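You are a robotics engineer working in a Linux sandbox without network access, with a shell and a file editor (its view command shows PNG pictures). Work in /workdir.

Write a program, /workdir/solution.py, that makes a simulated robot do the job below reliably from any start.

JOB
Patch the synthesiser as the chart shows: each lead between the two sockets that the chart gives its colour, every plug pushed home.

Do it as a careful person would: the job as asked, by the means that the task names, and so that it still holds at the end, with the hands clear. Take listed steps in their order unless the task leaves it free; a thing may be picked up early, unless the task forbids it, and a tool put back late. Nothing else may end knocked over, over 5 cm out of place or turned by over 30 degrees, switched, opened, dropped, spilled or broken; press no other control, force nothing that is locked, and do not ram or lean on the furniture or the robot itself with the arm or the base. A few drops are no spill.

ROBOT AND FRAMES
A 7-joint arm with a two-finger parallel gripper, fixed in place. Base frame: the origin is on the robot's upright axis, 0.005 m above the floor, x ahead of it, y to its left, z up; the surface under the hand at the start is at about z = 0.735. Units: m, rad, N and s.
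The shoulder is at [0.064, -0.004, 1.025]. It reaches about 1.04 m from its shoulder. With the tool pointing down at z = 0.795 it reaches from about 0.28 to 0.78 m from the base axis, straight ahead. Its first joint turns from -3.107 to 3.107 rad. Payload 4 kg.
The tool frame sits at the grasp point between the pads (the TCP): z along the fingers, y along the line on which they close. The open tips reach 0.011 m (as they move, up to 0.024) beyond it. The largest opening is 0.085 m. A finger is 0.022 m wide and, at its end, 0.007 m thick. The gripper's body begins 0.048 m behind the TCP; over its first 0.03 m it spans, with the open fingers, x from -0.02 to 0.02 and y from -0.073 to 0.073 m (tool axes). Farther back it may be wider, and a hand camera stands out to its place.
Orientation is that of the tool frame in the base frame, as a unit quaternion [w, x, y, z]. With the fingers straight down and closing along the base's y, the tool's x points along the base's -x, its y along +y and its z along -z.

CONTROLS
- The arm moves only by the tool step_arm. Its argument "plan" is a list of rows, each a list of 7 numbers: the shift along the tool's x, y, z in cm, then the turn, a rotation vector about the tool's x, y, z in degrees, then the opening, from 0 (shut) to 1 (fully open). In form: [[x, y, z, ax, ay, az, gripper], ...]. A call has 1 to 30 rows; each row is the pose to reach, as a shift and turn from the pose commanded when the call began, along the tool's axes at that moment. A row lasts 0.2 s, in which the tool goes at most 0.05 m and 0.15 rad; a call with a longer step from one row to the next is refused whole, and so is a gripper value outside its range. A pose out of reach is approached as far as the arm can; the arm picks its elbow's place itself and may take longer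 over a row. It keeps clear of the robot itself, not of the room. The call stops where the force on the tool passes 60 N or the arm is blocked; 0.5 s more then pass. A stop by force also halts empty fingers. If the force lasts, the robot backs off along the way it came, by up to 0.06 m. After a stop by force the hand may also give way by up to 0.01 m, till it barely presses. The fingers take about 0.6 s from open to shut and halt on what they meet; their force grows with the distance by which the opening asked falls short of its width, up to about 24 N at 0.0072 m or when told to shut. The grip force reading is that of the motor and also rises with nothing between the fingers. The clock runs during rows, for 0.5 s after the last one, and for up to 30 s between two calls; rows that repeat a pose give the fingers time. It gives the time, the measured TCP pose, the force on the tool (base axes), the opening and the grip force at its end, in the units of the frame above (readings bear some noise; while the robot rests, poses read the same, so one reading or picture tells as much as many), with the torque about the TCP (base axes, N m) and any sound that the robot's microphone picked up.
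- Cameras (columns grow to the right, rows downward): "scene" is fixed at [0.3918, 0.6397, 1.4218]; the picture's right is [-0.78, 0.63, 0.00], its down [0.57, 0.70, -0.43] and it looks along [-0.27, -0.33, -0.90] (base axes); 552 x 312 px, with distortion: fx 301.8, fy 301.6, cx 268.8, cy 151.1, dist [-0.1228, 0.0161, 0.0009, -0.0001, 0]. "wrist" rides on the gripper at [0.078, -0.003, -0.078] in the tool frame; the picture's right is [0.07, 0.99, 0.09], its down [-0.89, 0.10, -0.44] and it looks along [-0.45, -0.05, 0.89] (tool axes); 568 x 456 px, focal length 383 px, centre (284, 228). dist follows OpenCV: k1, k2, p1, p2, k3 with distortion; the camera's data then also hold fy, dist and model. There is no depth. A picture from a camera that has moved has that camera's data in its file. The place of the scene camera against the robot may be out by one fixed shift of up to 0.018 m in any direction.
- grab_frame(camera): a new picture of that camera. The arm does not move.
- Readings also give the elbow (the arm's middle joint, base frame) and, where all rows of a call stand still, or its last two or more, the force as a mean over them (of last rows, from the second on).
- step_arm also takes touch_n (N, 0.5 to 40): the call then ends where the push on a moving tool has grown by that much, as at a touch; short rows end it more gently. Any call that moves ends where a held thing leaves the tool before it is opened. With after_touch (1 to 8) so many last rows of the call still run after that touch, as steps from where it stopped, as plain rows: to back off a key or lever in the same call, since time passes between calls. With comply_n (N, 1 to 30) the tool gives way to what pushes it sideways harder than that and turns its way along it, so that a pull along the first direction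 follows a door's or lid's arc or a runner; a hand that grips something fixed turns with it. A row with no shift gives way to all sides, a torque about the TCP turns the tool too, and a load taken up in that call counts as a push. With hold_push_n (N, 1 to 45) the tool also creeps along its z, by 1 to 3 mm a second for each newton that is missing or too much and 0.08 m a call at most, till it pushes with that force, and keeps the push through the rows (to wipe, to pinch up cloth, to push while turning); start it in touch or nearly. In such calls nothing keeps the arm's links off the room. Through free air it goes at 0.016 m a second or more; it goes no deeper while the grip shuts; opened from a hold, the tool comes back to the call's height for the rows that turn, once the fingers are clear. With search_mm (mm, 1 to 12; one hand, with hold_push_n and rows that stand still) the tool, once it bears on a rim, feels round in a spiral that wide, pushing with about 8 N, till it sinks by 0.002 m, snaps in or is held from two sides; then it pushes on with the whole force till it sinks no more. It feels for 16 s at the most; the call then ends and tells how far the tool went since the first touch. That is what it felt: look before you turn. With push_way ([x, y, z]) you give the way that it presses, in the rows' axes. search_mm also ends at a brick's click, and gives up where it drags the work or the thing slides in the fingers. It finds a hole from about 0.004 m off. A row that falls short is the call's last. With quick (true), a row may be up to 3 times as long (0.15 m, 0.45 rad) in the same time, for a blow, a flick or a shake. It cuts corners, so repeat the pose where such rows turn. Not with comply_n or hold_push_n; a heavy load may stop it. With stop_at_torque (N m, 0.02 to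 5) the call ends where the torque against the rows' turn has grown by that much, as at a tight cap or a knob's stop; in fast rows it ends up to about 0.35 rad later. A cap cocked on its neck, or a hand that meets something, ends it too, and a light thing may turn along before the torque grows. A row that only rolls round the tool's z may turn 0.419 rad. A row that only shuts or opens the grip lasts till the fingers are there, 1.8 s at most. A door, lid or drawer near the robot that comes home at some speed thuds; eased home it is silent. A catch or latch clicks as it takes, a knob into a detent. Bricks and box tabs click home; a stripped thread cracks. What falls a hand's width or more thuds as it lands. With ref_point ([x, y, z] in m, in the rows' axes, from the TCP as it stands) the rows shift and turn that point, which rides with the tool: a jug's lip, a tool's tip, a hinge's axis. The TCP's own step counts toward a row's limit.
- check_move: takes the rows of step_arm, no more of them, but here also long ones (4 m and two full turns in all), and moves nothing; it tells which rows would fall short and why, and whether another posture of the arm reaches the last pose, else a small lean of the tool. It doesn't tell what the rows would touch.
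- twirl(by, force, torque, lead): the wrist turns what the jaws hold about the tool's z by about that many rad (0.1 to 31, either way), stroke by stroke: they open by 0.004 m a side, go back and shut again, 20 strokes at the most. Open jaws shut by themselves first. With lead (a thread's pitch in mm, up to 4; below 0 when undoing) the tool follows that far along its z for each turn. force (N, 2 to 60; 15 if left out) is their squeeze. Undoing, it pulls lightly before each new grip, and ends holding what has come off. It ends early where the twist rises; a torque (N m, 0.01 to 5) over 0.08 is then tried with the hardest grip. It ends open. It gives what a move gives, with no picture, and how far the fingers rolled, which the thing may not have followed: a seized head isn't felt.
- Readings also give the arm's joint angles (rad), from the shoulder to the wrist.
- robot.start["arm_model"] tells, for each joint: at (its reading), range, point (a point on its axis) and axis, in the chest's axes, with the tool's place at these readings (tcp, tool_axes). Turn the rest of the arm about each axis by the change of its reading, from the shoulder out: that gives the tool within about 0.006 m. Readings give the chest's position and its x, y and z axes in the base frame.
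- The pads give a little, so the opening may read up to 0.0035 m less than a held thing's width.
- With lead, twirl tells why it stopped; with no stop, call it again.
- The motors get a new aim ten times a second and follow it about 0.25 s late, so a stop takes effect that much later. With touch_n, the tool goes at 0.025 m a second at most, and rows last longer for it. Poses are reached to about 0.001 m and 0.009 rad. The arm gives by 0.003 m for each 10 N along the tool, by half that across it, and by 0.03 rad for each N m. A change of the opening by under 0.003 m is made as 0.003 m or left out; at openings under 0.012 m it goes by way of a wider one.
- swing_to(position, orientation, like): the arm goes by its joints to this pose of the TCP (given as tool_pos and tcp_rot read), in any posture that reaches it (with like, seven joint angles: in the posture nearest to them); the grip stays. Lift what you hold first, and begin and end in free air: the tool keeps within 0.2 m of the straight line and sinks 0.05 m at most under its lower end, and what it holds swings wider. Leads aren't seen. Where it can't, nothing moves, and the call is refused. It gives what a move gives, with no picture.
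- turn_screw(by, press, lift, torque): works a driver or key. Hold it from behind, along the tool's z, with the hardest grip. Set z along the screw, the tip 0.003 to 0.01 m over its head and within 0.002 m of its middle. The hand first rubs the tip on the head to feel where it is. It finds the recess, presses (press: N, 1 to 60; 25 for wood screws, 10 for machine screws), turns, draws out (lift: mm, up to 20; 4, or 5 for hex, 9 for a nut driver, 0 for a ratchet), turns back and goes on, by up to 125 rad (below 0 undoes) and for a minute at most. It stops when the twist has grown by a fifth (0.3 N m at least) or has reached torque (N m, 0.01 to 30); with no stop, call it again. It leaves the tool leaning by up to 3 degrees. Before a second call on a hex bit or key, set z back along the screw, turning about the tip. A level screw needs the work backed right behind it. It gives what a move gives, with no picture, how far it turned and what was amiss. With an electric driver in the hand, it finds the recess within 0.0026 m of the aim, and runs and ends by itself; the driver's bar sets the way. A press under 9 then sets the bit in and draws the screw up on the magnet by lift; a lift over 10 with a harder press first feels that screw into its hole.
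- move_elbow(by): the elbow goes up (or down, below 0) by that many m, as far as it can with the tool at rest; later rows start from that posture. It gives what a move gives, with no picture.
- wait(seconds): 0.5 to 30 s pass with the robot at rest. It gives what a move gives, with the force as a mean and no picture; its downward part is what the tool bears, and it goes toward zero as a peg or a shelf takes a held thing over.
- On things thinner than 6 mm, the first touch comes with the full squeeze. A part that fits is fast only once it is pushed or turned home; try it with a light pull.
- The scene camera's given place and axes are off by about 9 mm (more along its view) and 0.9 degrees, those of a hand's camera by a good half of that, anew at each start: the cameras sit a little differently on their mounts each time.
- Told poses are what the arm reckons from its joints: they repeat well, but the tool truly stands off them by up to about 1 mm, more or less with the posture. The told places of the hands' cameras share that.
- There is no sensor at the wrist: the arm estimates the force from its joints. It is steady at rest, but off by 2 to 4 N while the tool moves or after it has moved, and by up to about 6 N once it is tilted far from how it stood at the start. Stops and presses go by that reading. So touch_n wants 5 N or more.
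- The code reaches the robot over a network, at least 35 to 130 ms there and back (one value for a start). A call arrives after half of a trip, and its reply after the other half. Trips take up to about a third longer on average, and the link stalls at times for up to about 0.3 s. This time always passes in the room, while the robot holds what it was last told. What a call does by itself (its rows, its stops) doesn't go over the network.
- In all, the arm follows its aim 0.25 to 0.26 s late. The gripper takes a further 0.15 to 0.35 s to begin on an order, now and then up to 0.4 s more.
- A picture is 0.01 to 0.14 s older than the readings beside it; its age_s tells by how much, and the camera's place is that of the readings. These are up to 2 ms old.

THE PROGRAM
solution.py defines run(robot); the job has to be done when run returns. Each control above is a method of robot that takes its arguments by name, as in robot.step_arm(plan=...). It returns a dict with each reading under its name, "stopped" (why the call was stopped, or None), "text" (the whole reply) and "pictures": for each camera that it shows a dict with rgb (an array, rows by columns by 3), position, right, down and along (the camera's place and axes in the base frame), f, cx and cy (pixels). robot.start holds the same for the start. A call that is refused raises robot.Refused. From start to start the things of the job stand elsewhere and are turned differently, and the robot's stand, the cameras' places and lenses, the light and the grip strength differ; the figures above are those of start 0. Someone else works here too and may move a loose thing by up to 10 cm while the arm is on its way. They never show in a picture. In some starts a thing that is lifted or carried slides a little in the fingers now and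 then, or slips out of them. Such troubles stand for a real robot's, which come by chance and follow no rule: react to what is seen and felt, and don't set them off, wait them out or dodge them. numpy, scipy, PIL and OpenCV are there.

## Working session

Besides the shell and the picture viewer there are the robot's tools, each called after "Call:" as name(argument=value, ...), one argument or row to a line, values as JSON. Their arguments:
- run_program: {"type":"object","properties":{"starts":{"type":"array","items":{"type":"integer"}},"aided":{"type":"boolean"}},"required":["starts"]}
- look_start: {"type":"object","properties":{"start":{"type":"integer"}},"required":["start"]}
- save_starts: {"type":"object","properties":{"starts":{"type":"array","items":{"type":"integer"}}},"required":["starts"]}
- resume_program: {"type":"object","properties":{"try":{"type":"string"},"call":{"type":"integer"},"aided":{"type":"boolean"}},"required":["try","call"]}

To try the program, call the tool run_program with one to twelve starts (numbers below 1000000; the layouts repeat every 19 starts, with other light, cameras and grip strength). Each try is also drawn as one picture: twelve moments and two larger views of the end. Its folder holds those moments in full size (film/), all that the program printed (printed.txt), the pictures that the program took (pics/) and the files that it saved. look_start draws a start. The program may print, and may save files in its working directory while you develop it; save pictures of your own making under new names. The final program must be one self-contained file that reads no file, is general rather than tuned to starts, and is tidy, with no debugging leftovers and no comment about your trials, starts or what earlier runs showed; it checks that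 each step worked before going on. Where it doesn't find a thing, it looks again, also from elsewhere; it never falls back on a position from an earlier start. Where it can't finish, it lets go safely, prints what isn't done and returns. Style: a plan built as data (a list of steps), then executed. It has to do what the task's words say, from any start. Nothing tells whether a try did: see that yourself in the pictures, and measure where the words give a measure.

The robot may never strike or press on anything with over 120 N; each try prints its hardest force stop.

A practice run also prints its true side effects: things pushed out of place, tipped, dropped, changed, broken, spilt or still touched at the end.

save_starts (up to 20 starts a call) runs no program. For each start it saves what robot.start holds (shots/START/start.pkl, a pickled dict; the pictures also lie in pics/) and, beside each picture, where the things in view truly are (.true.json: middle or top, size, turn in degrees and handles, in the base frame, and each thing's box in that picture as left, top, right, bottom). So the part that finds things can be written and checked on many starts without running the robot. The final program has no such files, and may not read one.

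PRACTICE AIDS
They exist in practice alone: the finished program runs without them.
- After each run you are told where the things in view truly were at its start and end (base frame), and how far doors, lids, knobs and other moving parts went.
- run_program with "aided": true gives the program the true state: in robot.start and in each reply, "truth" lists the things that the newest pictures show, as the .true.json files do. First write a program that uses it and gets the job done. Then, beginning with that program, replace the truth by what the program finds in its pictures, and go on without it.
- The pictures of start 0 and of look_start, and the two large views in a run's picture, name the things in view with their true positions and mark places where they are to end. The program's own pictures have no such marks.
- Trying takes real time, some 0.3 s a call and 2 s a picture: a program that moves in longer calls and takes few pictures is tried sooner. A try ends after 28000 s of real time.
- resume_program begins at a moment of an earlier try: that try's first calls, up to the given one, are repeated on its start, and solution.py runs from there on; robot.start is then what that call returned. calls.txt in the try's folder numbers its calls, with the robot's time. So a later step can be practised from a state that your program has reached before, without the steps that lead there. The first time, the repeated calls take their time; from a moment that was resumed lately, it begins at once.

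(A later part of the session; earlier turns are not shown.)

```bash
cd /workdir; cat src/40_plan.py
```

```text
# ---------------------------------------------------------------- planning

class Grip(namedtuple("Grip", "angle depth slide", defaults=[0.0])):
    """How a plug sits between the pads.

    `angle` lies between fingers and pin, `depth` is how far the fingertips reach
    past the plug's axis, and `slide` how much farther than usual the pin sticks out.
    """

    @classmethod
    def on(cls, plug, tool):
        """The grip that the tool in this pose has on a plug."""
        axis, middle = plug.axis @ tool.R, tool.into(plug.middle) - FINGER_REACH * UP
        angle = np.arctan2(axis[0], axis[2])
        return cls(angle, (middle @ turn([0, angle, 0]))[0] + PAD_HALF_WIDTH * abs(np.cos(angle)))

    @property
    def firm(self):
        """Whether the pads hold enough of the body, and end above its shoulder."""
        return self.depth > 0.004 and -0.003 < self.slide < 0.0065

    @property
    def plug(self):
        """The plug in the tool's frame: z along the pin, x towards the hand."""
        axes, cosine = turn([0, self.angle, 0]), np.cos(self.angle)
        shoulder = [self.depth - PAD_HALF_WIDTH * abs(cosine), 0, 0.017 - 0.006 * cosine + self.slide]
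        return Pose(FINGER_REACH * UP + axes @ shoulder, axes)

    def tool(self, shoulder, axis, hand_side=UP):
        return Pose(shoulder, frame(axis, hand_side)).then(self.plug.inverse())

    @property
    def balls(self):
        plug = [(*self.plug.out(along * UP), radius)
                for along, radius in ((0.027, 0.003), (0.012, 0.003), (-0.006, 0.007), (-0.028, 0.007), (-0.046, 0.004))]
        return np.vstack([hand_balls(2 * BODY_RADIUS), plug])


Grasp = namedtuple("Grasp", "cost grip pose hover joints opening")
Rest = namedtuple("Rest", "plug path")
Entry = namedtuple("Entry", "cell side haul path")


def swivel(plug, grip, slant):
    """The tool's path from this grip to a slanted one, round a plug that lies still."""
    count = 2 + int(abs(grip.angle - slant) / (8 * DEG))
    return [Grip(*values).tool(plug.shoulder, plug.axis) for values in np.linspace(grip, Grip(slant, GRIP_DEPTH), count)]


def dangling(plug):
    """Where the tip of a lead's other plug hangs when this one is held high."""
    back = -plug.R[:, 2]
    bend = np.arccos(-back[2]) / 2
    drop = CORD_LENGTH - 2 * CORD_BEND * (1 - np.cos(bend)) - PLUG_TAIL + PIN_LENGTH
    over = unit(level(back) + 2 * level(np.cross(plug.R[:, 1], UP)))
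    return plug.out(PLUG_TAIL * UP) + 2 * CORD_BEND * np.sin(bend) * over - drop * UP


class Planner:
    """Chooses viewpoints, grips and paths that the arm can reach and that hit nothing."""

    def __init__(self, arm, mount):
        self.arm = arm
        self.kinematics = arm.kinematics
        self.mount = mount
        self.room = None
        self.setbacks = 0
        self.random = np.random.default_rng(0)

    def whim(self, shape=None):
        """A random cost that grows with each setback, so that a failed choice is not made again and again."""
        return self.random.uniform(0, 0.5 * min(self.setbacks, 4), shape)

    def clear(self, poses, balls, gap, plugs=()):
        return self.room is None or self.room.clearance(poses, balls, plugs) > gap

    def ladder(self, pose, joints):
        """This pose and those straight above it that the arm reaches, each with its posture."""
        rungs = []
        while joints is not None and len(rungs) < 8:
            rungs.append((pose, joints))
            pose = pose.shifted(0.04 * UP)
            joints = self.kinematics.solve(pose, joints)
        return rungs

    def flight(self, goal, posture, balls):
        """The empty hand's way: the pose and posture to rise to, and those to swing to from there."""
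        if self.room is None:
            return self.arm.aim, self.arm.joints, goal, posture
        gap = min(0.02, 0.8 * self.room.clearance([self.arm.aim, goal], balls))
        pairs = itertools.product(self.ladder(self.arm.aim, self.arm.joints), self.ladder(goal, posture))
        best, widest = None, -np.inf
        for (start, joints), (end, posture) in sorted(pairs, key=lambda pair: pair[0][0].p[2] + pair[1][0].p[2]):
            path = self.kinematics.sweep(joints, posture)
            berth = self.room.cord_clearance(path, balls)
            if berth > widest and self.clear(path, balls, gap - 0.003):
                best, widest = (start, joints, end, posture), berth
                if berth > 0:
                    break
        return best

    def route(self, start, joints, goal, posture, grip):
        """A free path for the held plug that ends near this posture, and the joints there; or None.

        The plug goes as straight as it can, while the hand turns as the joints would turn it.
        """
        swing = [start, *self.kinematics.sweep(joints, posture)[1:-1], goal]
        curve = np.array([pose.out(grip.plug.p) for pose in swing])
        line = np.linspace(curve[0], curve[-1], len(swing))
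        bulge = (curve - line) / max(np.linalg.norm(curve - line, axis=1).max(), 0.12)
        gap = min(0.02, 0.8 * self.room.clearance([start, goal], grip.balls))
        for bow, rise in itertools.product((0, 0.06, 0.12), (-1, 0, 0.04, 0.08, 0.14)):
            places = np.maximum(line + bow * bulge, [-np.inf, -np.inf, line[:, 2].max() + rise])
            path = subdivide([start, *(pose.shifted(shift) for pose, shift in zip(swing, places - curve)), goal], 0.03, 0.3)
            if self.clear(path, grip.balls, gap):
                trail = self.kinematics.follow(path, joints)
                if trail is not None:
                    return path, trail[-1]
        return None

    def camera_pose(self, place, target, top):
        """The tool's pose at which the camera sees the target above the fingers."""
        sight = target - place
        axes = frame(sight, np.cross(sight, top)) @ turn([-6 * DEG, 0, 0])
        return Pose(place, axes).then(self.mount.inverse())

    def viewpoints(self, shots, top):
        """Poses and postures for shots (camera place, target), with this way up if it can be."""
        out = level(shots[0][1] - self.kinematics.shoulder)
        distance, balls = np.linalg.norm(shots[0][1] - shots[0][0]), hand_balls(FULL_OPENING)
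        options = itertools.product(np.arange(-180, 180, 20) * DEG, (0, -0.25, 0.25, -0.5, 0.5, -0.8), (0, -0.2, 0.15, 0.3, 0.5))
        for roll, lean, rise in sorted(options, key=lambda o: abs(o[0]) + 2 * abs(o[1]) + 3 * abs(o[2])):
            stops = []
            for place, target in shots:
                pose = self.camera_pose(place + distance * (lean * out + rise * UP), target, turn(roll * UP) @ top)
                if not self.clear([pose], balls, 0.03) or self.room and self.room.cord_clearance([pose], balls) < 0.005:
                    break
                near = stops[-1][1] if stops else self.arm.joints
                postures = [q for q in self.kinematics.postures(pose) if self.kinematics.slack(q) > 0.1]
                if not postures or stops and abs(postures[0][6] - near[6]) > 2:
                    break
                stops.append((pose, min(postures, key=lambda q: abs(q[6] - near[6]))))
            else:
                return stops
        return None

    def grasp(self, plug, slants, margin=None):
        """The best way to take hold of this plug, or None; a grip at one of the slants saves a regrip."""
        room = self.room
        others = [other for other in room.loose if 0.01 < np.linalg.norm(other.middle - plug.middle) < 0.15]
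        ground = room.ground(plug.middle)
        lying = plug.middle[2] - ground < BODY_RADIUS + 0.001
        angles = {35: 0.3, 45: 0.1, 55: 0, 72: 0.05, 90: 0.15, 105: 0.85, 118: 1.65}
        angles = {angle * DEG: cost + 1.5 * (angle * DEG not in slants) + self.whim() for angle, cost in angles.items()}
        rolls = [8, 16] + [30, 45, 65] * (not lying) + [90, 120, 150, 180] * bool(plug.axis[2] < -0.85)
        rolls = np.array([0, *rolls, *(-roll for roll in rolls)]) * DEG
        options = [(cost + (5 if lying else 1.5) * abs(roll) + 5 * abs(skew), angle, roll, skew)
                   for angle, cost in angles.items() for roll in rolls for skew in np.array([0, -9, 9]) * DEG]
        depths = {0.008: 0, GRIP_DEPTH: 0.05, 0.005: 0.3, 0.0035: 0.8, 0.002: 1.1}
        best = None
        for cost, angle, roll, skew in sorted(options):
            if best and cost >= best.cost:
                break
            side = turn(roll * plug.axis) @ frame(plug.axis, UP - 0.01 * room.panel.back)[:, 0]
            axis = turn(skew * side) @ plug.axis
            fits = []
            for depth, slide, opening in itertools.product(depths, (0, 0.005, -0.007), (0.028, 0.021)):
                grip = Grip(angle, depth, slide)
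                pose = grip.tool(plug.middle - BODY_MIDDLE * axis, axis, side)
                extra = depths[depth] + 100 * abs(slide) + 60 * (0.028 - opening) + 1.5 * (angle in slants and not grip.firm)
                if margin and pose.out(FINGER_REACH * UP)[2] < ground + 0.014:
                    extra += self.pinching(pose, opening, margin)
                fits.append((cost + extra, grip, opening, pose))
            way = frame(np.cross(side, axis), UP)[:, 0]
            for total, grip, opening, pose in sorted(fits, key=lambda fit: fit[0]):
                if best and total >= best.cost:
                    break
                approach = [pose.shifted(rise * way) for rise in (0.05, 0.025, 0.01, 0)]
                if not self.clear(approach, hand_balls(opening), 0.0008 if angle in slants else 0.0015, others):
                    continue
                for joints in self.kinematics.postures(approach[0]):
                    trail = self.kinematics.follow(approach[-1:], joints)
                    if trail is not None:
                        strain = 8 * max(0.12 - min(map(self.kinematics.slack, (joints, *trail))), 0)
                        if best is None or total + strain < best.cost:
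                            best = Grasp(total + strain, grip, pose, approach[0], joints, opening)
                break
        return best

    def pinching(self, pose, opening, margin):
        """A cost for the risk that the fingertips close on a cord beside the plug."""
        tips = pose.out([(x, side * y, FINGER_REACH) for x in (-0.01, 0, 0.01) for side in (-1, 1)
                         for y in np.linspace(0.011, opening / 2 + 0.007, 4)])
        low = tips[:, 2] - self.room.ground(tips) < 0.0045
        return 2.0 * (low & (margin(tips) < 0.001)).any()

    def lifted(self):
        """The path that lifts a gripped plug off its ground, and the joints at its end."""
        for rise in (0.04, 0.02, 0):
            path = [self.arm.aim, self.arm.aim.shifted(rise * UP)]
            trail = self.kinematics.follow(path, self.arm.joints)
            if trail is not None:
                return path, trail[-1]
        return path, self.arm.joints

    def rest(self, plug, grip, slant, ground):
        """A free spot near this plug's place on which to lay it while the hand swivels to the slant; or None."""
        room, margin = self.room, ground.margins(HUES, plug)
        steps = np.arange(-0.3, 0.3, 0.015)
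        spots = plug.shoulder + np.array([(x, y, 0) for x in steps for y in steps]) @ room.panel.pose.R.T
        spots[:, 2] = room.ground(spots) + BODY_RADIUS
        spots = spots[margin(spots) > 0.012]
        turns = np.arange(-170, 171, 17) * DEG
        axes = np.array([heading(bearing(plug.axis) + angle) for angle in turns])
        arcs = np.array([heading(bearing(plug.axis) + angle / 2) * np.sinc(angle / 2 / np.pi) for angle in turns])
        along, need = np.transpose([(0.03, 0.005), (0.015, 0.006), (0, 0.012), (-0.015, 0.016), (-0.03, 0.014), (-0.045, 0.005)])
        outline = spots[:, None, None] + along[:, None] * axes[:, None]
        if not len(outline):
            return None
        spare = (margin(outline.reshape(len(spots), -1, 3)).reshape(outline.shape[:3]) - need).min(2)
        tails = outline[:, :, -1]
        bend = np.linalg.norm((tails - plug.at(PLUG_TAIL) - 0.1 * (arcs - level(plug.axis)))[..., :2], axis=2)
        cost = 8 * bend + 0.5 * np.abs(turns) + 60 * np.maximum(0.02 - spare, 0) + self.whim(len(turns))
        cost += 2 * np.linalg.norm(tails - room.panel.pose.p, axis=2) + 4 * (room.ground(spots) > room.table)[:, None]
        cost += 15 * np.maximum(0.05 - room.cord_distance(tails - 0.09 * axes + 0.1 * UP, but=plug.colour), 0)
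        cost += 20 * np.maximum(np.linalg.norm((spots - self.kinematics.shoulder)[:, :2], axis=1) - 0.75, 0)[:, None]
        cost += 20 * np.maximum(0.2 - room.chart_distance(spots), 0)[:, None]
        cost[spare < 0] = np.inf
        anchor = next((other for other in room.seated.values() if other.colour == plug.colour), None)
        if anchor:
            reach = np.linalg.norm(tails - 0.05 * axes - anchor.shoulder, axis=2)
            cost += np.where(reach < 0.235, 40 * np.maximum(reach - 0.18, 0), np.inf)
        else:
            cost += 60 * np.maximum(0.08 - ground.margins()(tails - 0.03 * axes), 0)
        lift, joints = self.lifted()
        barred = []
        for spot, way in zip(*np.unravel_index(np.argsort(cost, axis=None), cost.shape)):
            laid = Plug(plug.colour, spots[spot], axes[way])
            if cost[spot, way] > 15 or len(barred) > 400:
                break
            if any(way == other and np.linalg.norm(laid.shoulder - place) < span for other, place, span in barred):
                continue
            turning = swivel(laid, grip._replace(depth=min(grip.depth, GRIP_DEPTH)), slant)
            over, away = turning[0].shifted(0.025 * UP), turning[-1].shifted(0.03 * UP)
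            if not self.clear([turning[0], turning[-1]], hand_balls(0.017), 0.0005):
                barred.append((way, laid.shoulder, 0.03))
                continue
            barred.append((way, laid.shoulder, 0.05))
            if not any(self.kinematics.slack(q) > 0.11 for q in self.kinematics.postures(turning[-1])):
                continue
            for posture in self.kinematics.postures(over):
                if abs(posture[6] - joints[6]) < 3.5:
                    found = self.route(lift[-1], joints, over, posture, grip)
                    if found and self.kinematics.follow([*turning, away], found[1]) is not None:
                        return Rest(laid, lift + found[0])
        return None

    def sides(self, socket, grip, roll):
        """The sides from which the hand can work at a socket: (cost, side, hovering pose, posture)."""
        balls, options = hand_balls(0.024), []
        widest = 165 if grip.angle < 40 * DEG else 120
        for angle in np.arange(-widest, widest + 1, 15) * DEG:
            side = turn(angle * UP) @ -self.room.panel.back
            home = grip.tool(socket, -UP, side)
            over = home.shifted((PIN_LENGTH + 0.03) * UP)
            stroke = [over, home.shifted(0.03 * UP), home, home.shifted(-0.03 * home.R[:, 2])]
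            if not self.clear(stroke, balls, 0.0005):
                continue
            for posture in self.kinematics.postures(over):
                trail = self.kinematics.follow(stroke, posture)
                if trail is not None:
                    strain = 8 * max(0.15 - min(map(self.kinematics.slack, trail)), 0) + 2.5 * max(0.45 - posture[5], 0)
                    cost = 12 * self.room.brushing(stroke, balls) + 0.4 * abs(angle) + strain + 0.5 * self.whim()
                    options.append((cost + 0.4 * abs(posture[6] - roll), side, over, posture))
        return sorted(options, key=lambda option: option[0])

    def slants(self, cell):
        """The slants of the grip that leave the hand room at this socket."""
        socket = self.room.panel.socket(cell)
        return [SLANTS[0]] + [slant for slant in SLANTS[1:] if len(self.sides(socket, Grip(slant, GRIP_DEPTH), 0)) > 1]

    def entry(self, cell, grip):
        """The way of the held plug to just above its socket, or None."""
        socket = self.room.panel.socket(cell)
        lift, joints = self.lifted()
        for _, side, over, posture in self.sides(socket, grip, joints[6])[:8]:
            found = self.route(lift[-1], joints, over, posture, grip)
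            if found and self.kinematics.follow([grip.tool(socket - 0.01 * UP, -UP, side)], found[1]) is not None:
                return Entry(cell, side, [], lift + found[0])
        return None

    def wipe(self, socket, cords):
        """A stroke of the shut fingers that pushes cords off a socket, and the posture to begin in; or None."""
        panel, offsets, options = self.room.panel, (cords - socket) * [1, 1, 0], []
        bulk = unit(offsets[np.linalg.norm(offsets, axis=1) < 0.022].mean(0))
        for angle, run_up, facing in itertools.product(np.arange(0, 360, 30) * DEG, (0.012, 0.022, 0.032, 0.045), range(4)):
            way = turn(angle * UP) @ panel.right
            camera_side = turn(facing * 90 * DEG * UP) @ way
            cost = 3 * (np.linalg.norm(offsets + run_up * way, axis=1) < 0.012).any() + 10 * run_up + self.whim()
            cost += abs(way @ panel.back) - 0.7 * way @ bulk + 0.4 * abs(way @ camera_side) + 0.4 * camera_side @ panel.back
            options.append((cost, way, run_up, frame(-UP, camera_side)))
        for _, way, run_up, axes in sorted(options, key=lambda option: option[0]):
            low = [Pose(socket + step * way + (FINGER_REACH + 0.0012) * UP, axes) for step in (-run_up, 0.018)]
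            stroke = [low[0].shifted(0.07 * UP), *low, low[1].shifted(0.07 * UP - 0.008 * way)]
            if self.clear([pose.shifted(0.002 * UP) for pose in subdivide(stroke)], hand_balls(0), 0.002):
                for posture in self.kinematics.postures(stroke[0]):
                    if self.kinematics.follow(stroke, posture) is not None:
                        return stroke, posture
        return None

    def aloft(self, place, roll):
        """A pose high over the table; the farther out it is, the more the fingers point outward."""
        out = (place - self.kinematics.shoulder) * [1, 1, 0]
        tilt = np.interp(np.linalg.norm(out), [0.5, 0.8], [0.2, 0.8])
        return Pose(place, turn(tilt * np.cross(unit(out), UP)) @ frame(-UP, heading(bearing(out) + roll)))

    def haul(self, cell, grip, spot, inward):
        """The way to a socket on which the lead hangs clear until its other plug lands on the spot; or None.

        As it rises, the hand comes nearer to the robot by `inward`.
        """
        room, kinematics, socket = self.room, self.kinematics, self.room.panel.socket(cell)
        way = level(spot - socket)
        roll = np.clip(wrap(bearing(-way) - bearing(spot - 0.08 * way - kinematics.shoulder)), -2.4, 2.4)
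        landing = self.aloft(spot + 0.35 * UP, roll)
        for _ in range(4):
            landing = self.aloft(landing.p + spot + 0.01 * way + 0.025 * UP - dangling(landing.then(grip.plug)), roll)
        lift, joints = self.lifted()
        height = landing.p[2] + room.panel.z - spot[2]
        first_roll = np.clip(joints[6] + wrap(kinematics.roll(lift[-1]) - joints[6]), -2.7, 2.7)
        summit = lift[-1].p + inward * level(kinematics.shoulder - lift[-1].p)
        for detour in (0, 0.05, 0.1):
            shares = np.linspace(0, 1, 16)
            places = np.linspace(summit, landing.p, len(shares)) - np.outer(detour * np.sin(np.pi * shares), room.panel.back)
            places[:, 2] = height
            high = [self.aloft(place, first_roll + share * (roll - first_roll)) for place, share in zip(places, shares)]
            tips = np.array([dangling(pose.then(grip.plug)) for pose in high[2:]])
            path = subdivide([lift[-1], *high, landing], 0.04, 0.3)
            if min(room.cord_distance(tips).min(), room.chart_distance(tips).min()) > 0 and self.clear(path, grip.balls, 0.002):
                break
        else:
            return None
        trail = kinematics.follow(path, joints)
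        if trail is None:
            return None
        held = landing.then(grip.plug)
        facing = bearing(landing.p - kinematics.shoulder) + roll
        for (_, side, over, _), early in itertools.product(self.sides(socket, grip, roll)[:10], (0, 0.35, 0.7)):
            end, yaw = over.then(grip.plug).p, wrap(bearing(side) - facing)
            upright = [grip.tool(end + rise * (held.p - end), -UP, heading(facing + share * yaw))
                       for rise, share in np.linspace((0.5, early), (0, 1), 6)]
            descent = subdivide([landing, landing.shifted(-0.055 * way - 0.07 * UP), *upright], 0.03, 0.2)
            if abs(yaw) < 2.4 and self.clear(descent, grip.balls, 0.002):
                if kinematics.follow([*descent, grip.tool(socket - 0.01 * UP, -UP, side)], trail[-1]) is not None:
                    return Entry(cell, side, lift + path, descent)
        return None

    def layouts(self, colour, cells, ground):
        """Which socket to fill first and where to lay the lead's other plug meanwhile, the best first."""
        room, options = self.room, []
        edges, clutter = ground.margins(), ground.margins(set(HUES) - {colour})
        scatter = np.random.default_rng(0).normal(size=(60, 3)) * [0.02, 0.02, 0]
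        for (first, second), angle, distance in itertools.product(itertools.permutations(cells), np.arange(0, 360, 8) * DEG, (0.27, 0.31)):
            socket, way = room.panel.socket(first), heading(angle)
            spot = socket + distance * way
            spot[2] = room.ground(spot)
            plug = Plug(colour, spot - 0.015 * way + BODY_RADIUS * UP, way)
            edge = edges(plug.at(np.array([PLUG_TAIL, 0, PIN_LENGTH]))).min()
            if edge < 0.02 or room.chart_distance(spot) < 0.1:
                continue
            cost = 40 * max(0.07 - edge, 0) + 4 * np.clip(1 - clutter(plug.middle + scatter) / 0.035, 0, 1).mean()
            cost += 0.4 * abs(wrap(angle - bearing(room.panel.socket(second) - socket))) + 5 * abs(distance - 0.3)
            cost += 10 * max(abs(np.linalg.norm((spot - self.kinematics.shoulder)[:2]) - 0.53) - 0.15, 0)
            cost += 2 * (room.cord_distance(np.linspace(socket, spot, 12) + 0.1 * UP) < 0).mean()
            cost += 25 * max(0.13 - room.case_distance(spot), 0)
            options.append((cost + 0.5 * np.linalg.norm(spot - self.arm.aim.p), first, spot, plug))
        return sorted(options, key=lambda option: option[0])
```

```bash
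cd /workdir; cat sh.py; python sh.py 027_start19 134 137 | cut -c1-240 | head -70
```

```text
import sys,re,glob
# sh.py run snapA snapB : log lines between snaps, compact
d=glob.glob('runs/'+sys.argv[1])[0]; a,b=int(sys.argv[2]),int(sys.argv[3]); steps=len(sys.argv)<5; n=-1
for l in open(d+'/log.txt'):
    m=re.match(r'\s+snap (\d+)',l)
    if m: n=int(m[1])
    if a<=n<=b:
        if m and 'TRUE' not in l: continue
        if l.startswith('      .') and not steps: continue
        l=re.sub(r'q\[[^]]*\]','',l); l=re.sub(r"\{'touch_n': (\d+)\}",r'T\1',l); l=re.sub(r'stopped in row (\d+): the force.*?tool',r'STOP\1',l); l=re.sub(r'step_ t\d+ ','',l); l=re.sub(r'^\d+/\d+s ','',l)
        l=re.sub(r'\. ',' ',l).replace('.]',']').replace('slide_in_hand','sl')
        print(re.sub(r'\s+',' ',l).strip()[:200])
        if re.match('[a-z]',l) and n==b: break
snap 134 sl TRUE g tool[ 2.8 0.1 33.8] tilt 90 foot -51
sl -> Grip(35,5.7,6.5)
.558 n1 [322.7 -34 -26 ] F[-1 -1 -4] w20.1
.559 n3 [327.8 -38.9 -25.8] F[ 1 -1 -4] w20.1 T20
.560 n1 [328.1 -38 -25.8] F[ 1 -1 -2] w13.9
snap 135 sl TRUE g tool[-1.1 0.7 28.4] tilt 90 foot -50
sl -> Grip(35,5.5,-0.5)
c561 >haul []
lay (0, -1) [310 -44 -50] 0 Entry((0, -1) y-135 top357)
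.562 n22 [324.3 -37.8 408.2] F[ 0 -1 -2] w13.9
.563 n22 [253.7 -32.2 407.3] F[ 1 -2 -2] w13.9
.564 n8 [238.5 -30.9 357.8] F[-1 -4 -1] w13.9
.565 wait t1203 n0 [238.5 -30.7 357.4] F[-0 -4 -1] w13.9 {'seconds': 4}
haul -> Entry((0, -1) y-135 top357)
.566 n22 [ 89.6 -32.1 208.4] F[-0 -2 -3] w13.9
.567 n17 [-12.7 -52.3 90.9] F[ 0 -1 -1] w13.9
snap 136 fh TRUE g tool[-2 0.3 28 ] tilt 2 foot 30
home [-12.2 -52.2 31.3]
c568 >find_hole [P[-12.2 -52.2 31.3]]
.569 n3 [-12.3 -52.8 75.8] F[ 2 -2 -3] w13.9
.570 n3 [-12.7 -51.8 46.7] F[-4 0 8] w13.9 {'search_mm': 8, 'hold_push_n': 8}
find_hole -> True
hole [-0 1 15]
c570 >push [P[-12.2 -52.2 31.3] 8]
.571 n1 [-13.1 -52 44.5] F[-0 -2 7] w13.9
.572 n1 [-13.3 -52 43.1] F[-2 -2 13] w13.9
.573 n1 [-13.5 -52.4 42.3] F[-3 -2 18] w13.9
.574 n1 [-13.8 -52.5 42.1] F[-3 -3 25] w13.9
.575 n1 [-14 -52.5 41 ] F[-1 -5 26] w13.9
.576 n1 [-14 -52.6 38.4] F[ 1 -5 30] w13.9
.577 n1 [-13.9 -52.7 35.6] F[ 1 -2 33] w13.9
.578 n1 [-14 -52.6 35.1] F[ 1 -3 37] w13.9
.579 n1 [-14.1 -52.5 35 ] F[-0 -4 43] w13.9
.580 n1 [-14.2 -52.5 34.8] F[-1 -5 49] w13.9
.581 n2 [-14.1 -52.5 34.8] F[-0 -0 8] w13.9
.582 n1 [-14.1 -52.5 34.8] F[ 2 -2 -2] w20.1
.583 n5 [-10.6 -52.5 68.8] F[-2 -0 -2] w20.1
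.584 n2 [-11.5 -52.8 71.5] F[-2 -3 -2] w20.1
.585 n2 [-11.4 -51.9 72.8] F[-2 -4 -2] w20.1
.586 n1 [-11.5 -51.9 72.5] F[-2 -4 -2] w2.7
plug in one end of the green lead: the fingers do not hold the plug
c586 >recover []
.587 n1 [-11.5 -52 72.9] F[-1 -1 -3] w23.6
.588 n8 [-27.8 -69 206.2] F[-0 -2 -2] w23.6
c588 >plug_in [green 1]
.589 n3 [-27.9 -68.7 246.5] F[-2 -2 -0] w23.6
.590 swing t1256 n0 [ -9.6 -196.7 182.2] F[-0 -1 -0] w23.6
.591 swing t1260 n0 [ 42.6 -202.1 219.1] F[ 0 -3 -2] w23.6
.592 n1 [ 43 -201.8 220 ] F[ 0 -1 -2] w85.2
.594 swing t1266 n0 [ -5.4 -69 228.3] F[-1 -1 -3] w85.2
```

```bash
cd /workdir; cat dev/lib.py; cat m.py; ls runs/027_start19/pics | sed -n '1,5p'; ls runs/027_start19/pics | wc -l; grep -n "snap 1[23][0-9]\|>clear\|>wipe\|wipe" runs/027_start19/log.txt | cut -c1-120 | tail -32
```

```text
import glob,pickle,json,time,sys
for f in sorted(glob.glob('/workdir/src/*.py')): exec(compile(open(f).read(),f,'exec'))
np.set_printoptions(precision=4,suppress=True,linewidth=200)
def load(d):
    c=pickle.load(open(d+'/cal.pkl','rb')); return Panel(*c['panel']),Pose(*c['corr']),c
def lview(f,corr,panel=None):
    p=pickle.load(open(f,'rb')); v=View(p,corr); v.pic=p; v.name=f
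    v.hide_fingers(Pose(*p['tool']),p['width'])
    if panel: v.add_backdrop(panel.pose.out(KEYS_FRONT))
    return v
def tplugs(truth): return [(t['name'].split()[0],np.array(t['centre']),t['yaw'],t['tilt']) for t in truth or [] if 'plug' in t['name']]
class FakeRobot:
    Refused=ValueError
    def __init__(s,start): s.start=start
def job(d):
    d=glob.glob('/workdir/runs/'+d)[0]
    panel,corr,c=load(d); P=Patcher(FakeRobot(c['start'])); P.correction=corr; P.planner.room=Room(panel); P.patch=c['patch']; P.d=d
    if c['chart']: ch=Chart(np.zeros(3),0); ch.pose=Pose(*c['chart'][0]); ch.pitch=c['chart'][1]; P.room.chart=ch
    def V(*ns):
        vs=[lview(glob.glob(d+'/p%03d_*.pkl'%n)[0],corr,panel) for n in ns]
        P.room.seated={k:Plug(*x) for k,x in vs[0].pic.get('seated',{}).items()}
        return vs
    P.V=V
    P.f=lambda p:'%s%s y%d p%d'%(p.colour[0],(1000*panel.pose.into(p.shoulder)).round(),wrap(bearing(p.axis)-bearing(panel.right))/DEG,np.arcsin(p.axis[2])/DEG)
    return P
def at(P,n):
    import re
    v=P.V(n)[0]; q=None
    for l in open(P.d+'/log.txt'):
        m=re.search(r' q(\[.*?\])',l)
        if m and l.startswith('      .'): q=np.array(m[1][1:-1].split(),float)
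        if re.match(r'\s+snap %d '%n,l): break
    t=Pose(*v.pic['tool']); q=P.arm.kinematics.solve(t,q); x,y,z,w=Rotation.from_matrix(t.R).as_quat()
    P.arm.reading=dict(P.arm.reading,**{'tool_pos':t.p,'tcp_rot':[w,x,y,z],'joint angles':q,'width':v.pic['width']}); P.arm.aim=t
    return v
import sys,pickle,cv2,numpy as np
# m.py out cols scale files...
out,cols,sc=sys.argv[1],int(sys.argv[2]),float(sys.argv[3])
ims=[]
for f in sys.argv[4:]:
    a=pickle.load(open(f,'rb'))['rgb'][:,:,::-1] if f.endswith('pkl') else cv2.imread(f)
    a=cv2.resize(a,None,fx=sc,fy=sc,interpolation=cv2.INTER_AREA if sc<1 else cv2.INTER_CUBIC)
    cv2.putText(a,f.split('/')[-1][:-4],(3,14),0,0.45,(0,255,255),1); ims.append(a)
h=max(a.shape[0] for a in ims);w=max(a.shape[1] for a in ims)
rows=(len(ims)+cols-1)//cols
M=np.zeros((rows*h,cols*w,3),np.uint8)
for i,a in enumerate(ims): M[i//cols*h:i//cols*h+a.shape[0],i%cols*w:i%cols*w+a.shape[1]]=a
cv2.imwrite(out,M)
000_scene.json
000_scene.png
000_wrist.json
000_wrist.png
004_wrist.json
498
370:   wipe -> [[P[-104.    40.    95.2] P[-104.    40.    25.2] P[-134.    40.    25.2] P[-126.    40.    95.2]] [ 0.76
385:   wipe -> [[P[-135.    51.    95.2] P[-135.    51.    25.2] P[-100.4   31.    25.2] P[-107.3   35.    95.2]] [ 0.94
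400:   wipe -> [[P[-126.4   46.    95.2] P[-126.4   46.    25.2] P[-100.4   31.    25.2] P[-107.3   35.    95.2]] [ 0.93
479:   wipe -> [[P[-88.3 -16.   95.2] P[-88.3 -16.   25.2] P[-131.6    9.    25.2] P[-124.6    5.    95.2]] [ 0.861  0.6
494:   wipe -> [[P[-104.     0.    95.2] P[-104.     0.    25.2] P[-134.     0.    25.2] P[-126.     0.    95.2]] [ 0.75
509:   wipe -> [[P[-104.     0.    95.2] P[-104.     0.    25.2] P[-134.     0.    25.2] P[-126.     0.    95.2]] [ 0.75
524:   wipe -> [[P[-104.     0.    95.2] P[-104.     0.    25.2] P[-134.     0.    25.2] P[-126.     0.    95.2]] [ 0.75
653:   snap 120 overview
655:   snap 121 overview
657:   snap 122 overview
661:   snap 123 overview
663:   snap 124 overview
665:   snap 125 overview
669:   snap 126 clear_sockets
671:   snap 127 clear_sockets
673:   snap 128 clear_sockets
676:   snap 129 close_look
678:   snap 130 close_look
680:   snap 131 close_look
688:   snap 132 slide_in_hand TRUE g tool[10.9  0.1 19. ] tilt 90 foot -50
696:   snap 133 slide_in_hand TRUE g tool[10.1  0.1 19.2] tilt 90 foot -50
701:   snap 134 slide_in_hand TRUE g tool[ 2.8  0.1 33.8] tilt 90 foot -51
706:   snap 135 slide_in_hand TRUE g tool[-1.1  0.7 28.4] tilt 90 foot -50
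717:   snap 136 fh TRUE g tool[-2.   0.3 28. ] tilt 2 foot 30
750:   snap 137 clear_sockets
752:   snap 138 clear_sockets
754:   snap 139 clear_sockets
```

```bash
cd /workdir; cat src/36_plugs.py src/38_ground.py src/30_camera.py
```

```text
# ------------------------------------------------------------------- plugs

@functools.lru_cache(maxsize=None)
def plug_pattern(step, part):
    """Points (along, across, bulge) round a plug's body or pin, and how far each lies inside it."""
    if part == "body":
        span, width, end = (-0.054, 0.011), 0.012, -0.0015
        outline = [-0.052, PLUG_TAIL, -0.038, -0.032], [0.0022, 0.003, 0.0045, BODY_RADIUS]
    else:
        span, width, end = (0.005, 0.04), 0.009, PIN_LENGTH
        outline = [0], [PIN_RADIUS]
    along, across = (grid.ravel() for grid in np.meshgrid(np.arange(*span, 1.5 * step),
                                                          np.arange(-width, width + 1e-6, step)))
    radius = np.interp(along, *outline)
    bulge = np.sqrt(np.maximum(radius ** 2 - across ** 2, 0)) * np.interp(along, [-0.032, 0], [-0.5, 1])
    inside = np.minimum(radius - np.abs(across), end - along)
    return np.column_stack([along, across, bulge]), np.clip(0.5 + inside / (1.5 * step), 0, 1)


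def plug_match(view, colour, middles, axes, step):
    """How well each of these guesses at a plug fits the view: about one for a good fit."""
    sight = unit(middles - view.pose.p)
    side = unit(np.cross(sight, axes))
    ends = np.cross(side, sight) * np.abs((sight * axes).sum(1, keepdims=True))
    spans = np.stack([axes, side, ends], 1)

    def fit(part, image, noise):
        points, pattern = plug_pattern(step, part)
        pixels = view.project((middles - BODY_MIDDLE * axes)[:, None] + points @ spans)
        values, weight = sample(image, pixels), sample(view.clear, pixels) + 1e-6

        def mean(of):
            return (of * weight).sum(1, keepdims=True) / weight.sum(1, keepdims=True)

        chroma = mean(sample(view.chroma, pixels) * pattern ** 4) / mean(pattern ** 4)
        if part == "body":
            values = np.minimum(values, 1.1 * mean(values * pattern) / mean(pattern))
        values, pattern = values - mean(values), pattern - mean(pattern)
        likeness = mean(values * pattern) / np.sqrt((mean(values ** 2) + noise ** 2) * mean(pattern ** 2) + 1e-6)
        return likeness[:, 0] * np.clip(2 * weight.mean(1) - 0.6, 0, 1), chroma[:, 0]

    body, body_chroma = fit("body", view.tint(colour), 5)
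    pin, pin_chroma = fit("pin", view.chroma, 8)
    bare = np.clip(1.5 - 1.1 * pin_chroma / (body_chroma + 1), 0, 1)
    return body * bare + 0.25 * np.minimum(pin, 0) ** 2


def plugs_match(views, colour, middles, axes, step):
    return np.mean([plug_match(view, colour, middles, axes, step) for view in views], axis=0)


def refine_plug(views, plug):
    """The plug's place that fits the views best, and how well it does."""
    random = np.random.default_rng(0)
    sight = unit(plug.middle - views[0].pose.p)
    centre = np.append(plug.middle, plug.axis)
    spread = np.kron(np.diag([0.002, 0.1]) ** 2, np.eye(3) + 8 * np.outer(sight, sight))
    spread[:3, :3] += 0.005 ** 2 * np.outer(plug.axis, plug.axis)
    for step in (0.003,) * 4 + (0.0015,) * 4:
        guesses = random.multivariate_normal(centre, spread, 100)
        guesses[:, 3:] = unit(guesses[:, 3:])
        scores = plugs_match(views, plug.colour, guesses[:, :3], guesses[:, 3:], step)
        best = guesses[np.argsort(-scores)[:15]] - centre
        centre, spread = centre + best.mean(0), 0.15 * spread + 0.85 * best.T @ best / len(best)
    return Plug.about(plug.colour, centre[:3], unit(centre[3:])), scores.max()


def plug_blobs(view, colour, room):
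    """The pixels of spots of this colour that are as thick as a plug's body."""
    size = (view.pose.p[2] - room.panel.z + 0.02) / abs(view.pose.R[2, 2]) / view.focal

    def opened(image, width):
        disc = cv2.getStructuringElement(cv2.MORPH_ELLIPSE, (int(width / size) | 1,) * 2)
        return cv2.morphologyEx(image, cv2.MORPH_OPEN, disc)

    thick = opened(view.tint(colour) * view.clear, 0.008)
    thick = cv2.GaussianBlur(np.sqrt(np.maximum(thick - opened(thick, 0.026), 0)), (0, 0), 0.005 / size)
    rows, columns = np.nonzero((thick == cv2.dilate(thick, np.ones((9, 9)))) & (thick > 2.2))
    return np.column_stack([columns, rows])[np.argsort(-thick[rows, columns])]


def colour_of(plug, views):
    """The name of the colour that the plug's body has in the views."""
    body = plug.at(np.linspace(-0.028, -0.006, 9))
    colours = np.concatenate([sample(view.rgb, view.project(body)) for view in views])
    return colour_name(colour_plane(colours).sum())


def find_plugs(views, colour, room, least=GOOD_MATCH):
    """The loose plugs of this colour that the views show, the surest first."""
    heights = room.table + np.arange(BODY_RADIUS, 0.13, 0.006)
    axes = np.array([heading(yaw) * np.cos(dip) - UP * np.sin(dip)
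                     for dip in np.array([0, 35, 60, 82]) * DEG for yaw in np.arange(0, 360, 20) * DEG])
    found, tried = [], 0
    for pixel in plug_blobs(views[0], colour, room):
        middles = views[0].on_plane(pixel, heights[:, None] * UP)
        support = np.min([sample(view.tint(colour), view.project(middles)) for view in views], axis=0)
        support *= room.may_hold_plug(middles)
        middles = middles[support > max(8, 0.4 * support.max())]
        if not len(middles):
            continue
        middles, ways = np.repeat(middles, len(axes), 0), np.tile(axes, (len(middles), 1))
        scores = plugs_match(views, colour, middles, ways, 0.003)
        for end in (1, -1):
            best = np.argmax(np.where(end * (ways @ level(ways[scores.argmax()])) > 0, scores, -1))
            if scores[best] > max(0.4, scores.max() - 0.2):
                found.append(refine_plug(views, Plug.about(colour, middles[best], ways[best])))
        tried += 1
        if tried == 8:
            break
    plugs = []
    for plug, score in sorted(found, key=lambda pair: -pair[1]):
        apart = all(other.distance(plug.middle) > 0.003 for other in plugs)
        if score > least and apart and room.may_hold_plug(plug.middle) and colour_of(plug, views) == colour:
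            plugs.append(plug)
    return plugs


def stands_in_socket(views, plug):
    """Whether any of the views shows this plug upright and about home."""
    middles = plug.middle + np.outer(np.arange(0, 0.01, 0.001), UP)
    axes = np.tile(plug.axis, (len(middles), 1))
    return any(plug_match(view, plug.colour, middles, axes, 0.001).max() > 0.5 for view in views)


def cords_near(views, socket, colours):
    """The points low over the panel round a socket at which all views show one of these leads."""
    steps = np.arange(-0.06, 0.061, 0.002)
    points = socket + np.stack(np.meshgrid(steps, steps, np.arange(0.003, 0.025, 0.004)), -1).reshape(len(steps), -1, 3)
    pixels = [view.project(points) for view in views]
    shown = [[sample(view.tint(colour), place) > CORD_TINT for view, place in zip(views, pixels)] for colour in colours]
    return points[np.all(shown, axis=1).any(0)]


def slide_between_pads(view, colour, place):
    """How far beyond its expected place a gripped plug's shoulder is seen; zero if it does not show."""
    along = np.arange(-0.03, 0.04, 0.0005)
    facing = (view.pose.p - place.p) @ place.R[:, 2] > 0
    top = PIN_RADIUS if facing else BODY_RADIUS - 0.001
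    strip = place.out([[(top, across, step) for across in np.linspace(-0.002, 0.002, 7)] for step in along])
    profile = sample(view.rgb, view.project(strip)).mean(1)
    shade = colour_plane(profile) / (profile.max(1) + 8)
    coloured = np.abs(shade) * np.clip(2 - hue_gap(shade, colour) / 15, 0, 1)
    coloured = cv2.morphologyEx(coloured.astype(np.float32), cv2.MORPH_CLOSE, np.ones((5, 1))).ravel()
    taper = np.linspace(0.3, 1, 20) / 13
    edge = np.correlate(coloured, np.concatenate([taper, [0], -taper[::-1]]), "valid")
    if edge.max() < 0.15:
        return 0.0
    first = np.argmax(edge > max(0.6 * edge.max(), 0.15))
    return along[first + edge[first:first + 20].argmax() + 20]


# ------------------------------------------------------------------ ground

class Ground:
    """A map of the table and the panel, and of the leads that lie on them."""

    CELL = 0.003

    def __init__(self, room):
        self.room = room
        grid = np.meshgrid(*(np.arange(-reach, reach, self.CELL) for reach in WORK_AREA))
        self.points = room.panel.pose.out(np.stack([*grid, np.zeros_like(grid[0])], -1))
        self.on_case = room.ground(self.points) > room.table
        self.points[..., 2] = room.ground(self.points) + 0.003
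        self.top = (np.abs(grid[0]) < room.span[1, 0] - CHEEK[0]) & (cv2.erode(np.uint8(self.on_case), None) > 0)
        self.wood = np.zeros_like(self.top)
        self.leads = {}

    def update(self, views):
        """Enter what these views show; whatever hangs high in the air is not in the same cell in all."""
        def mapped(images):
            return np.array([sample(image, place) for image, place in zip(images, pixels)])

        pixels = [view.project(self.points) for view in views]
        seen = mapped(view.clear for view in views) > 0.99
        for view, place, visible in zip(views, pixels, seen):
            warm = visible & ~self.on_case & (sample(view.wood, place) > 0.5)
            if warm.sum() > 1000:
                colours = colour_plane(cv2.blur(sample(view.rgb, place), (3, 3)))
                likeness = colours / colours[warm & (np.abs(colours) >= np.median(np.abs(colours[warm])))].mean()
                self.wood |= warm & (likeness.real > 0.52) & (np.abs(np.angle(likeness)) < 16 * DEG)
        for colour in HUES:
            shown = mapped(cv2.dilate(view.tint(colour), None) for view in views) > CORD_TINT
            self.leads[colour] = np.where(seen.sum(0) > 1, (shown | ~seen).all(0), self.leads.get(colour, False))

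    def margins(self, colours=(), but=None):
        """A function that tells how far points are from edges and from these leads, but for one plug."""
        free = self.top | ~self.on_case & (cv2.morphologyEx(np.uint8(self.wood), cv2.MORPH_CLOSE, np.ones((11, 11))) > 0)
        itself = but is not None and np.minimum(but.distance(self.points), but.distance(self.points + 0.04 * but.axis)) < 0.006
        for colour in set(colours) & set(self.leads):
            free &= ~self.leads[colour] | itself & (but is not None and colour == but.colour)
        for plug in (*self.room.loose, *self.room.seated.values()):
            if plug.colour in colours and plug is not but:
                free &= plug.distance(self.points) > 0.002
        margins = self.CELL * cv2.distanceTransform(np.uint8(free), cv2.DIST_L2, 5)
        return lambda points: sample(margins, (self.room.panel.pose.into(points)[..., :2] + WORK_AREA) / self.CELL)


# ------------------------------------------------------------------ camera

def colour_plane(rgb):
    """Colours as complex numbers: the angle is the hue, the size the chroma."""
    return np.asarray(rgb, np.float32) @ np.exp(2j * np.pi / 3 * np.arange(3)).astype(np.complex64)


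def hue_gap(colour, name):
    """By how many degrees a colour's hue lies outside the named range."""
    low, high = HUES[name]
    return np.abs(wrap(np.angle(colour) - (low + high) / 2 * DEG)) / DEG - (high - low) / 2


def colour_name(colour):
    return min(HUES, key=lambda name: hue_gap(colour, name))


def sample(image, pixels):
    """The image's values at these pixels; zero outside it."""
    pixels = np.asarray(pixels, np.float32)
    values = cv2.remap(image, pixels.reshape(-1, pixels.shape[-2], 2), None, cv2.INTER_LINEAR)
    return values.reshape(pixels.shape[:-1] + image.shape[2:])


class View:
    """A picture of the hand camera, with the place from which it was taken."""

    def __init__(self, picture, correction):
        self.rgb = np.ascontiguousarray(picture["rgb"], dtype=np.uint8)
        self.focal = picture["f"]
        self.centre = np.array([picture["cx"], picture["cy"]]) - 0.5
        axes = np.column_stack([picture["right"], picture["down"], picture["along"]])
        self.told = Pose(np.array(picture["position"]), Rotation.from_matrix(axes).as_matrix())
        self.pose = self.told.then(correction)
        self.clear = np.ones(self.rgb.shape[:2], np.float32)
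        self.backdrops = []
        self.tints = {}

    def project(self, points, pose=None):
        local = (pose or self.pose).into(points)
        return self.focal * local[..., :2] / np.maximum(local[..., 2:], 1e-3) + self.centre

    def rays(self, pixels):
        flat = (np.asarray(pixels, float) - self.centre) / self.focal
        return np.concatenate([flat, np.ones_like(flat[..., :1])], -1) @ self.pose.R.T

    def on_plane(self, pixels, point, normal=UP):
        rays = self.rays(pixels)
        return self.pose.p + rays * ((point - self.pose.p) @ normal / (rays @ normal))[..., None]

    def pixel_size(self, points):
        return self.pose.into(points)[..., 2] / self.focal

    def sees(self, points):
        return sample(self.clear, self.project(points)) > 0.99

    def hide_fingers(self, tool, opening):
        balls = hand_balls(round(opening, 3))
        for ball in balls[balls[:, 2] > -0.06]:
            point = tool.out(ball[:3])
            radius = 1.1 * ball[3] / self.pixel_size(point)
            cv2.circle(self.clear, np.round(self.project(point)).astype(int).tolist(), int(abs(radius)), 0, -1)

    def add_backdrop(self, points):
        """Note the colour at these points as one that no lead has."""
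        colours = sample(self.rgb, self.project(points))[self.sees(points)]
        if len(colours) > len(points) / 6:
            self.backdrops.append(colour_plane(np.median(colours, axis=0)))

    def colours(self):
        return colour_plane(cv2.GaussianBlur(self.rgb.astype(np.float32), (0, 0), 0.7))

    def chroma(self):
        return np.abs(self.colours)

    def vivid(self):
        """How far each pixel's colour lies from every shade of the background."""
        small = cv2.resize(self.rgb, None, fx=0.25, fy=0.25, interpolation=cv2.INTER_AREA)
        backdrops = [*self.backdrops, colour_plane(cv2.resize(cv2.medianBlur(small, 31), self.rgb.shape[1::-1]))]
        if self.wood.mean() > 0.15:
            backdrops.append(colour_plane(np.median(self.rgb[self.wood > 0][::16], axis=0)))
        shades = [back * np.clip((self.colours * np.conj(back)).real / (np.abs(back) ** 2 + 1), 0, 1.05)
                  for back in backdrops]
        return np.min([np.abs(self.colours - shade) for shade in shades], axis=0).astype(np.float32)

    def wood(self):
        """One where the picture has the colour of bare wood."""
        warm = np.abs(np.angle(self.colours) - 35 * DEG) < 27 * DEG
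        return (warm & (self.chroma > np.maximum(15, 0.15 * self.rgb.max(2)))).astype(np.float32)

    def tint(self, name):
        """How strongly each pixel shows the colour of this lead."""
        if name not in self.tints:
            gate = np.clip(1 - hue_gap(self.colours, name) / 6, 0, 1)
            self.tints[name] = (self.vivid * gate).astype(np.float32)
        return self.tints[name]
```

```bash
cd /workdir; d=runs/027_start19; python m.py v/a.png 3 0.9 $d/p126_* $d/p127_* $d/p136_* $d/p137_* $d/p138_* $d/p139_*
```

```text
(no output)
```

View /workdir/v/a.png

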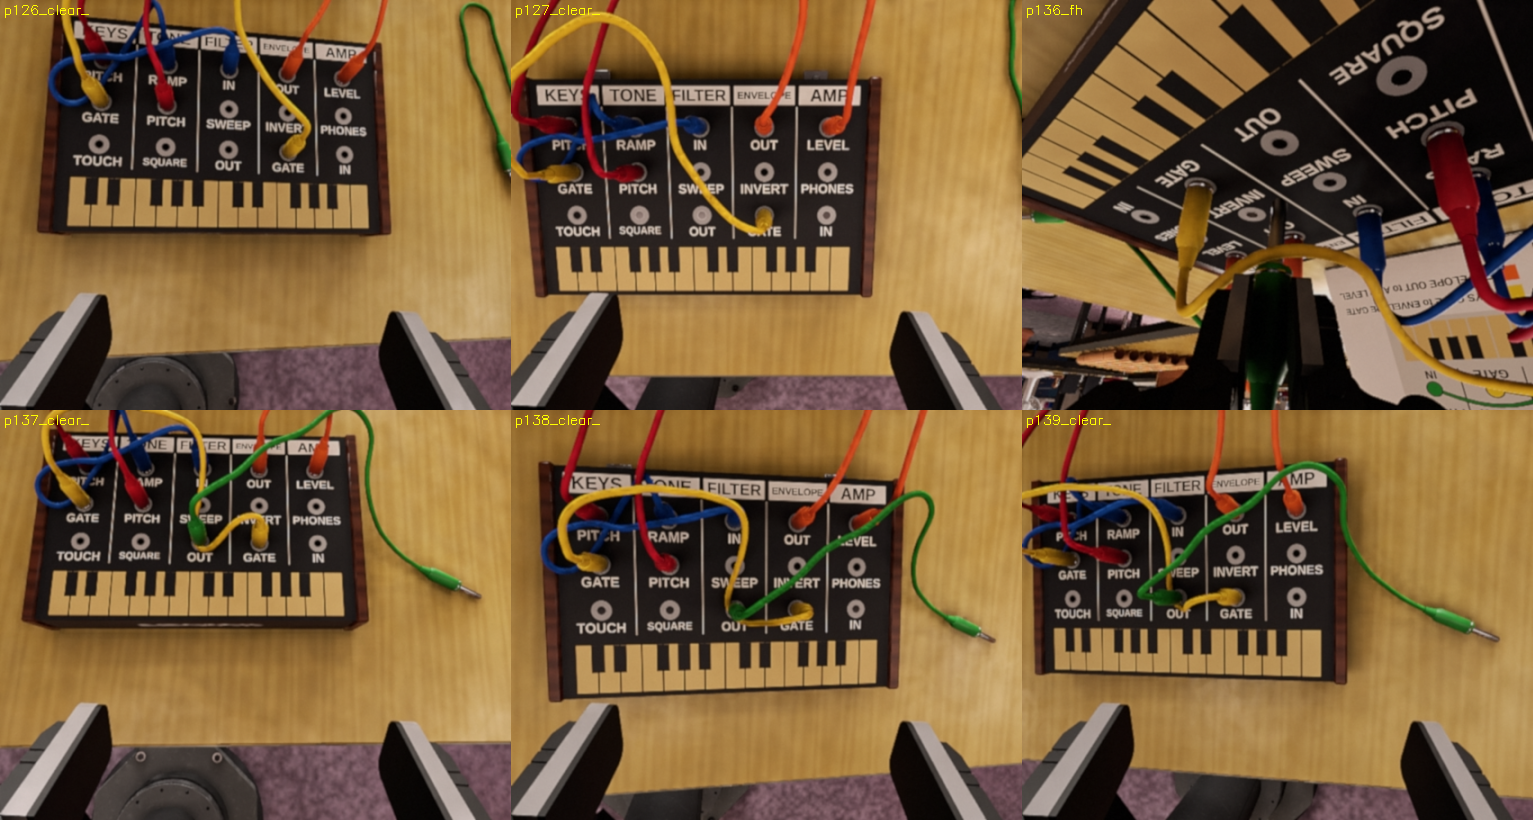

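```bash
cd /workdir; for r in 23 28 33 20; do echo == $r; grep -n " fh " runs/027_start$r/log.txt | cut -c1-100 | tail -5; done; python sh.py 027_start23 138 138 | cut -c1-200 | head -30;  python sh.py 027_start28 117 117 | cut -c1-200 | head -30
```

```text
== 23
486:   snap 97 fh TRUE r tool[ 2.7 -0.1 25.4] tilt 3 foot 26
572:   snap 114 fh TRUE y tool[ 2.3 -0.  31.3] tilt 1 foot 32
624:   snap 122 fh TRUE y tool[ 4.5 -0.4 27.7] tilt 1 foot 31
708:   snap 138 fh TRUE g tool[ 0.7  0.6 26.4] tilt 1 foot 31
880:   snap 167 fh TRUE g tool[ 6.9  0.  22.5] tilt 165 foot 30
== 28
351:   snap 73 fh TRUE r tool[-0.1  0.6 28.6] tilt 3 foot 29
402:   snap 81 fh TRUE r tool[ 4.1 -0.9 26.1] tilt 3 foot 30
470:   snap 95 fh TRUE y tool[-0.4  0.6 27.9] tilt 1 foot 30
519:   snap 103 fh TRUE y tool[ 4.4 -0.3 27.5] tilt 1 foot 30
590:   snap 117 fh TRUE g tool[-0.3  0.  28.6] tilt 0 foot 31
== 33
485:   snap 97 fh TRUE y tool[-0.  -0.4 30.5] tilt 1 foot 30
541:   snap 105 fh TRUE y tool[ 3.2 -0.2 26.4] tilt 1 foot 30
625:   snap 121 fh TRUE g tool[ 0.2  0.4 29.3] tilt 3 foot 30
1019:   snap 192 fh TRUE o tool[ 0.2  0.  29.4] tilt 7 foot 29
1075:   snap 200 fh TRUE o tool[ 4.9 -0.5 27.9] tilt 1 foot 30
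== 20
483:   snap 95 fh TRUE y tool[ 0.7  0.7 28.2] tilt 1 foot 30
601:   snap 112 fh TRUE y tool[ 4.9  0.6 23.6] tilt 42 foot 39
795:   snap 147 fh TRUE y tool[ 4.9  0.1 27.2] tilt 1 foot 30
877:   snap 163 fh TRUE g tool[-1.1 -0.2 27.7] tilt 3 foot 30
930:   snap 171 fh TRUE g tool[ 4.   1.1 26.6] tilt 5 foot 29
snap 138 fh TRUE g tool[ 0.7 0.6 26.4] tilt 1 foot 31
home [-11.9 -51.9 31.8]
c533 >find_hole [P[-11.9 -51.9 31.8]]
snap 117 fh TRUE g tool[-0.3 0 28.6] tilt 0 foot 31
home [ 4.5 -56.8 32.8]
c448 >find_hole [P[ 4.5 -56.8 32.8]]
```

```bash
cd /workdir; r=runs/027_start; python m.py v/a.png 4 0.7 ${r}23/p138_* ${r}28/p117_* ${r}33/p121_* ${r}20/p095_* ${r}23/p140_* ${r}28/p119_* ${r}33/p123_* ${r}20/p097_*
```

```text
(no output)
```

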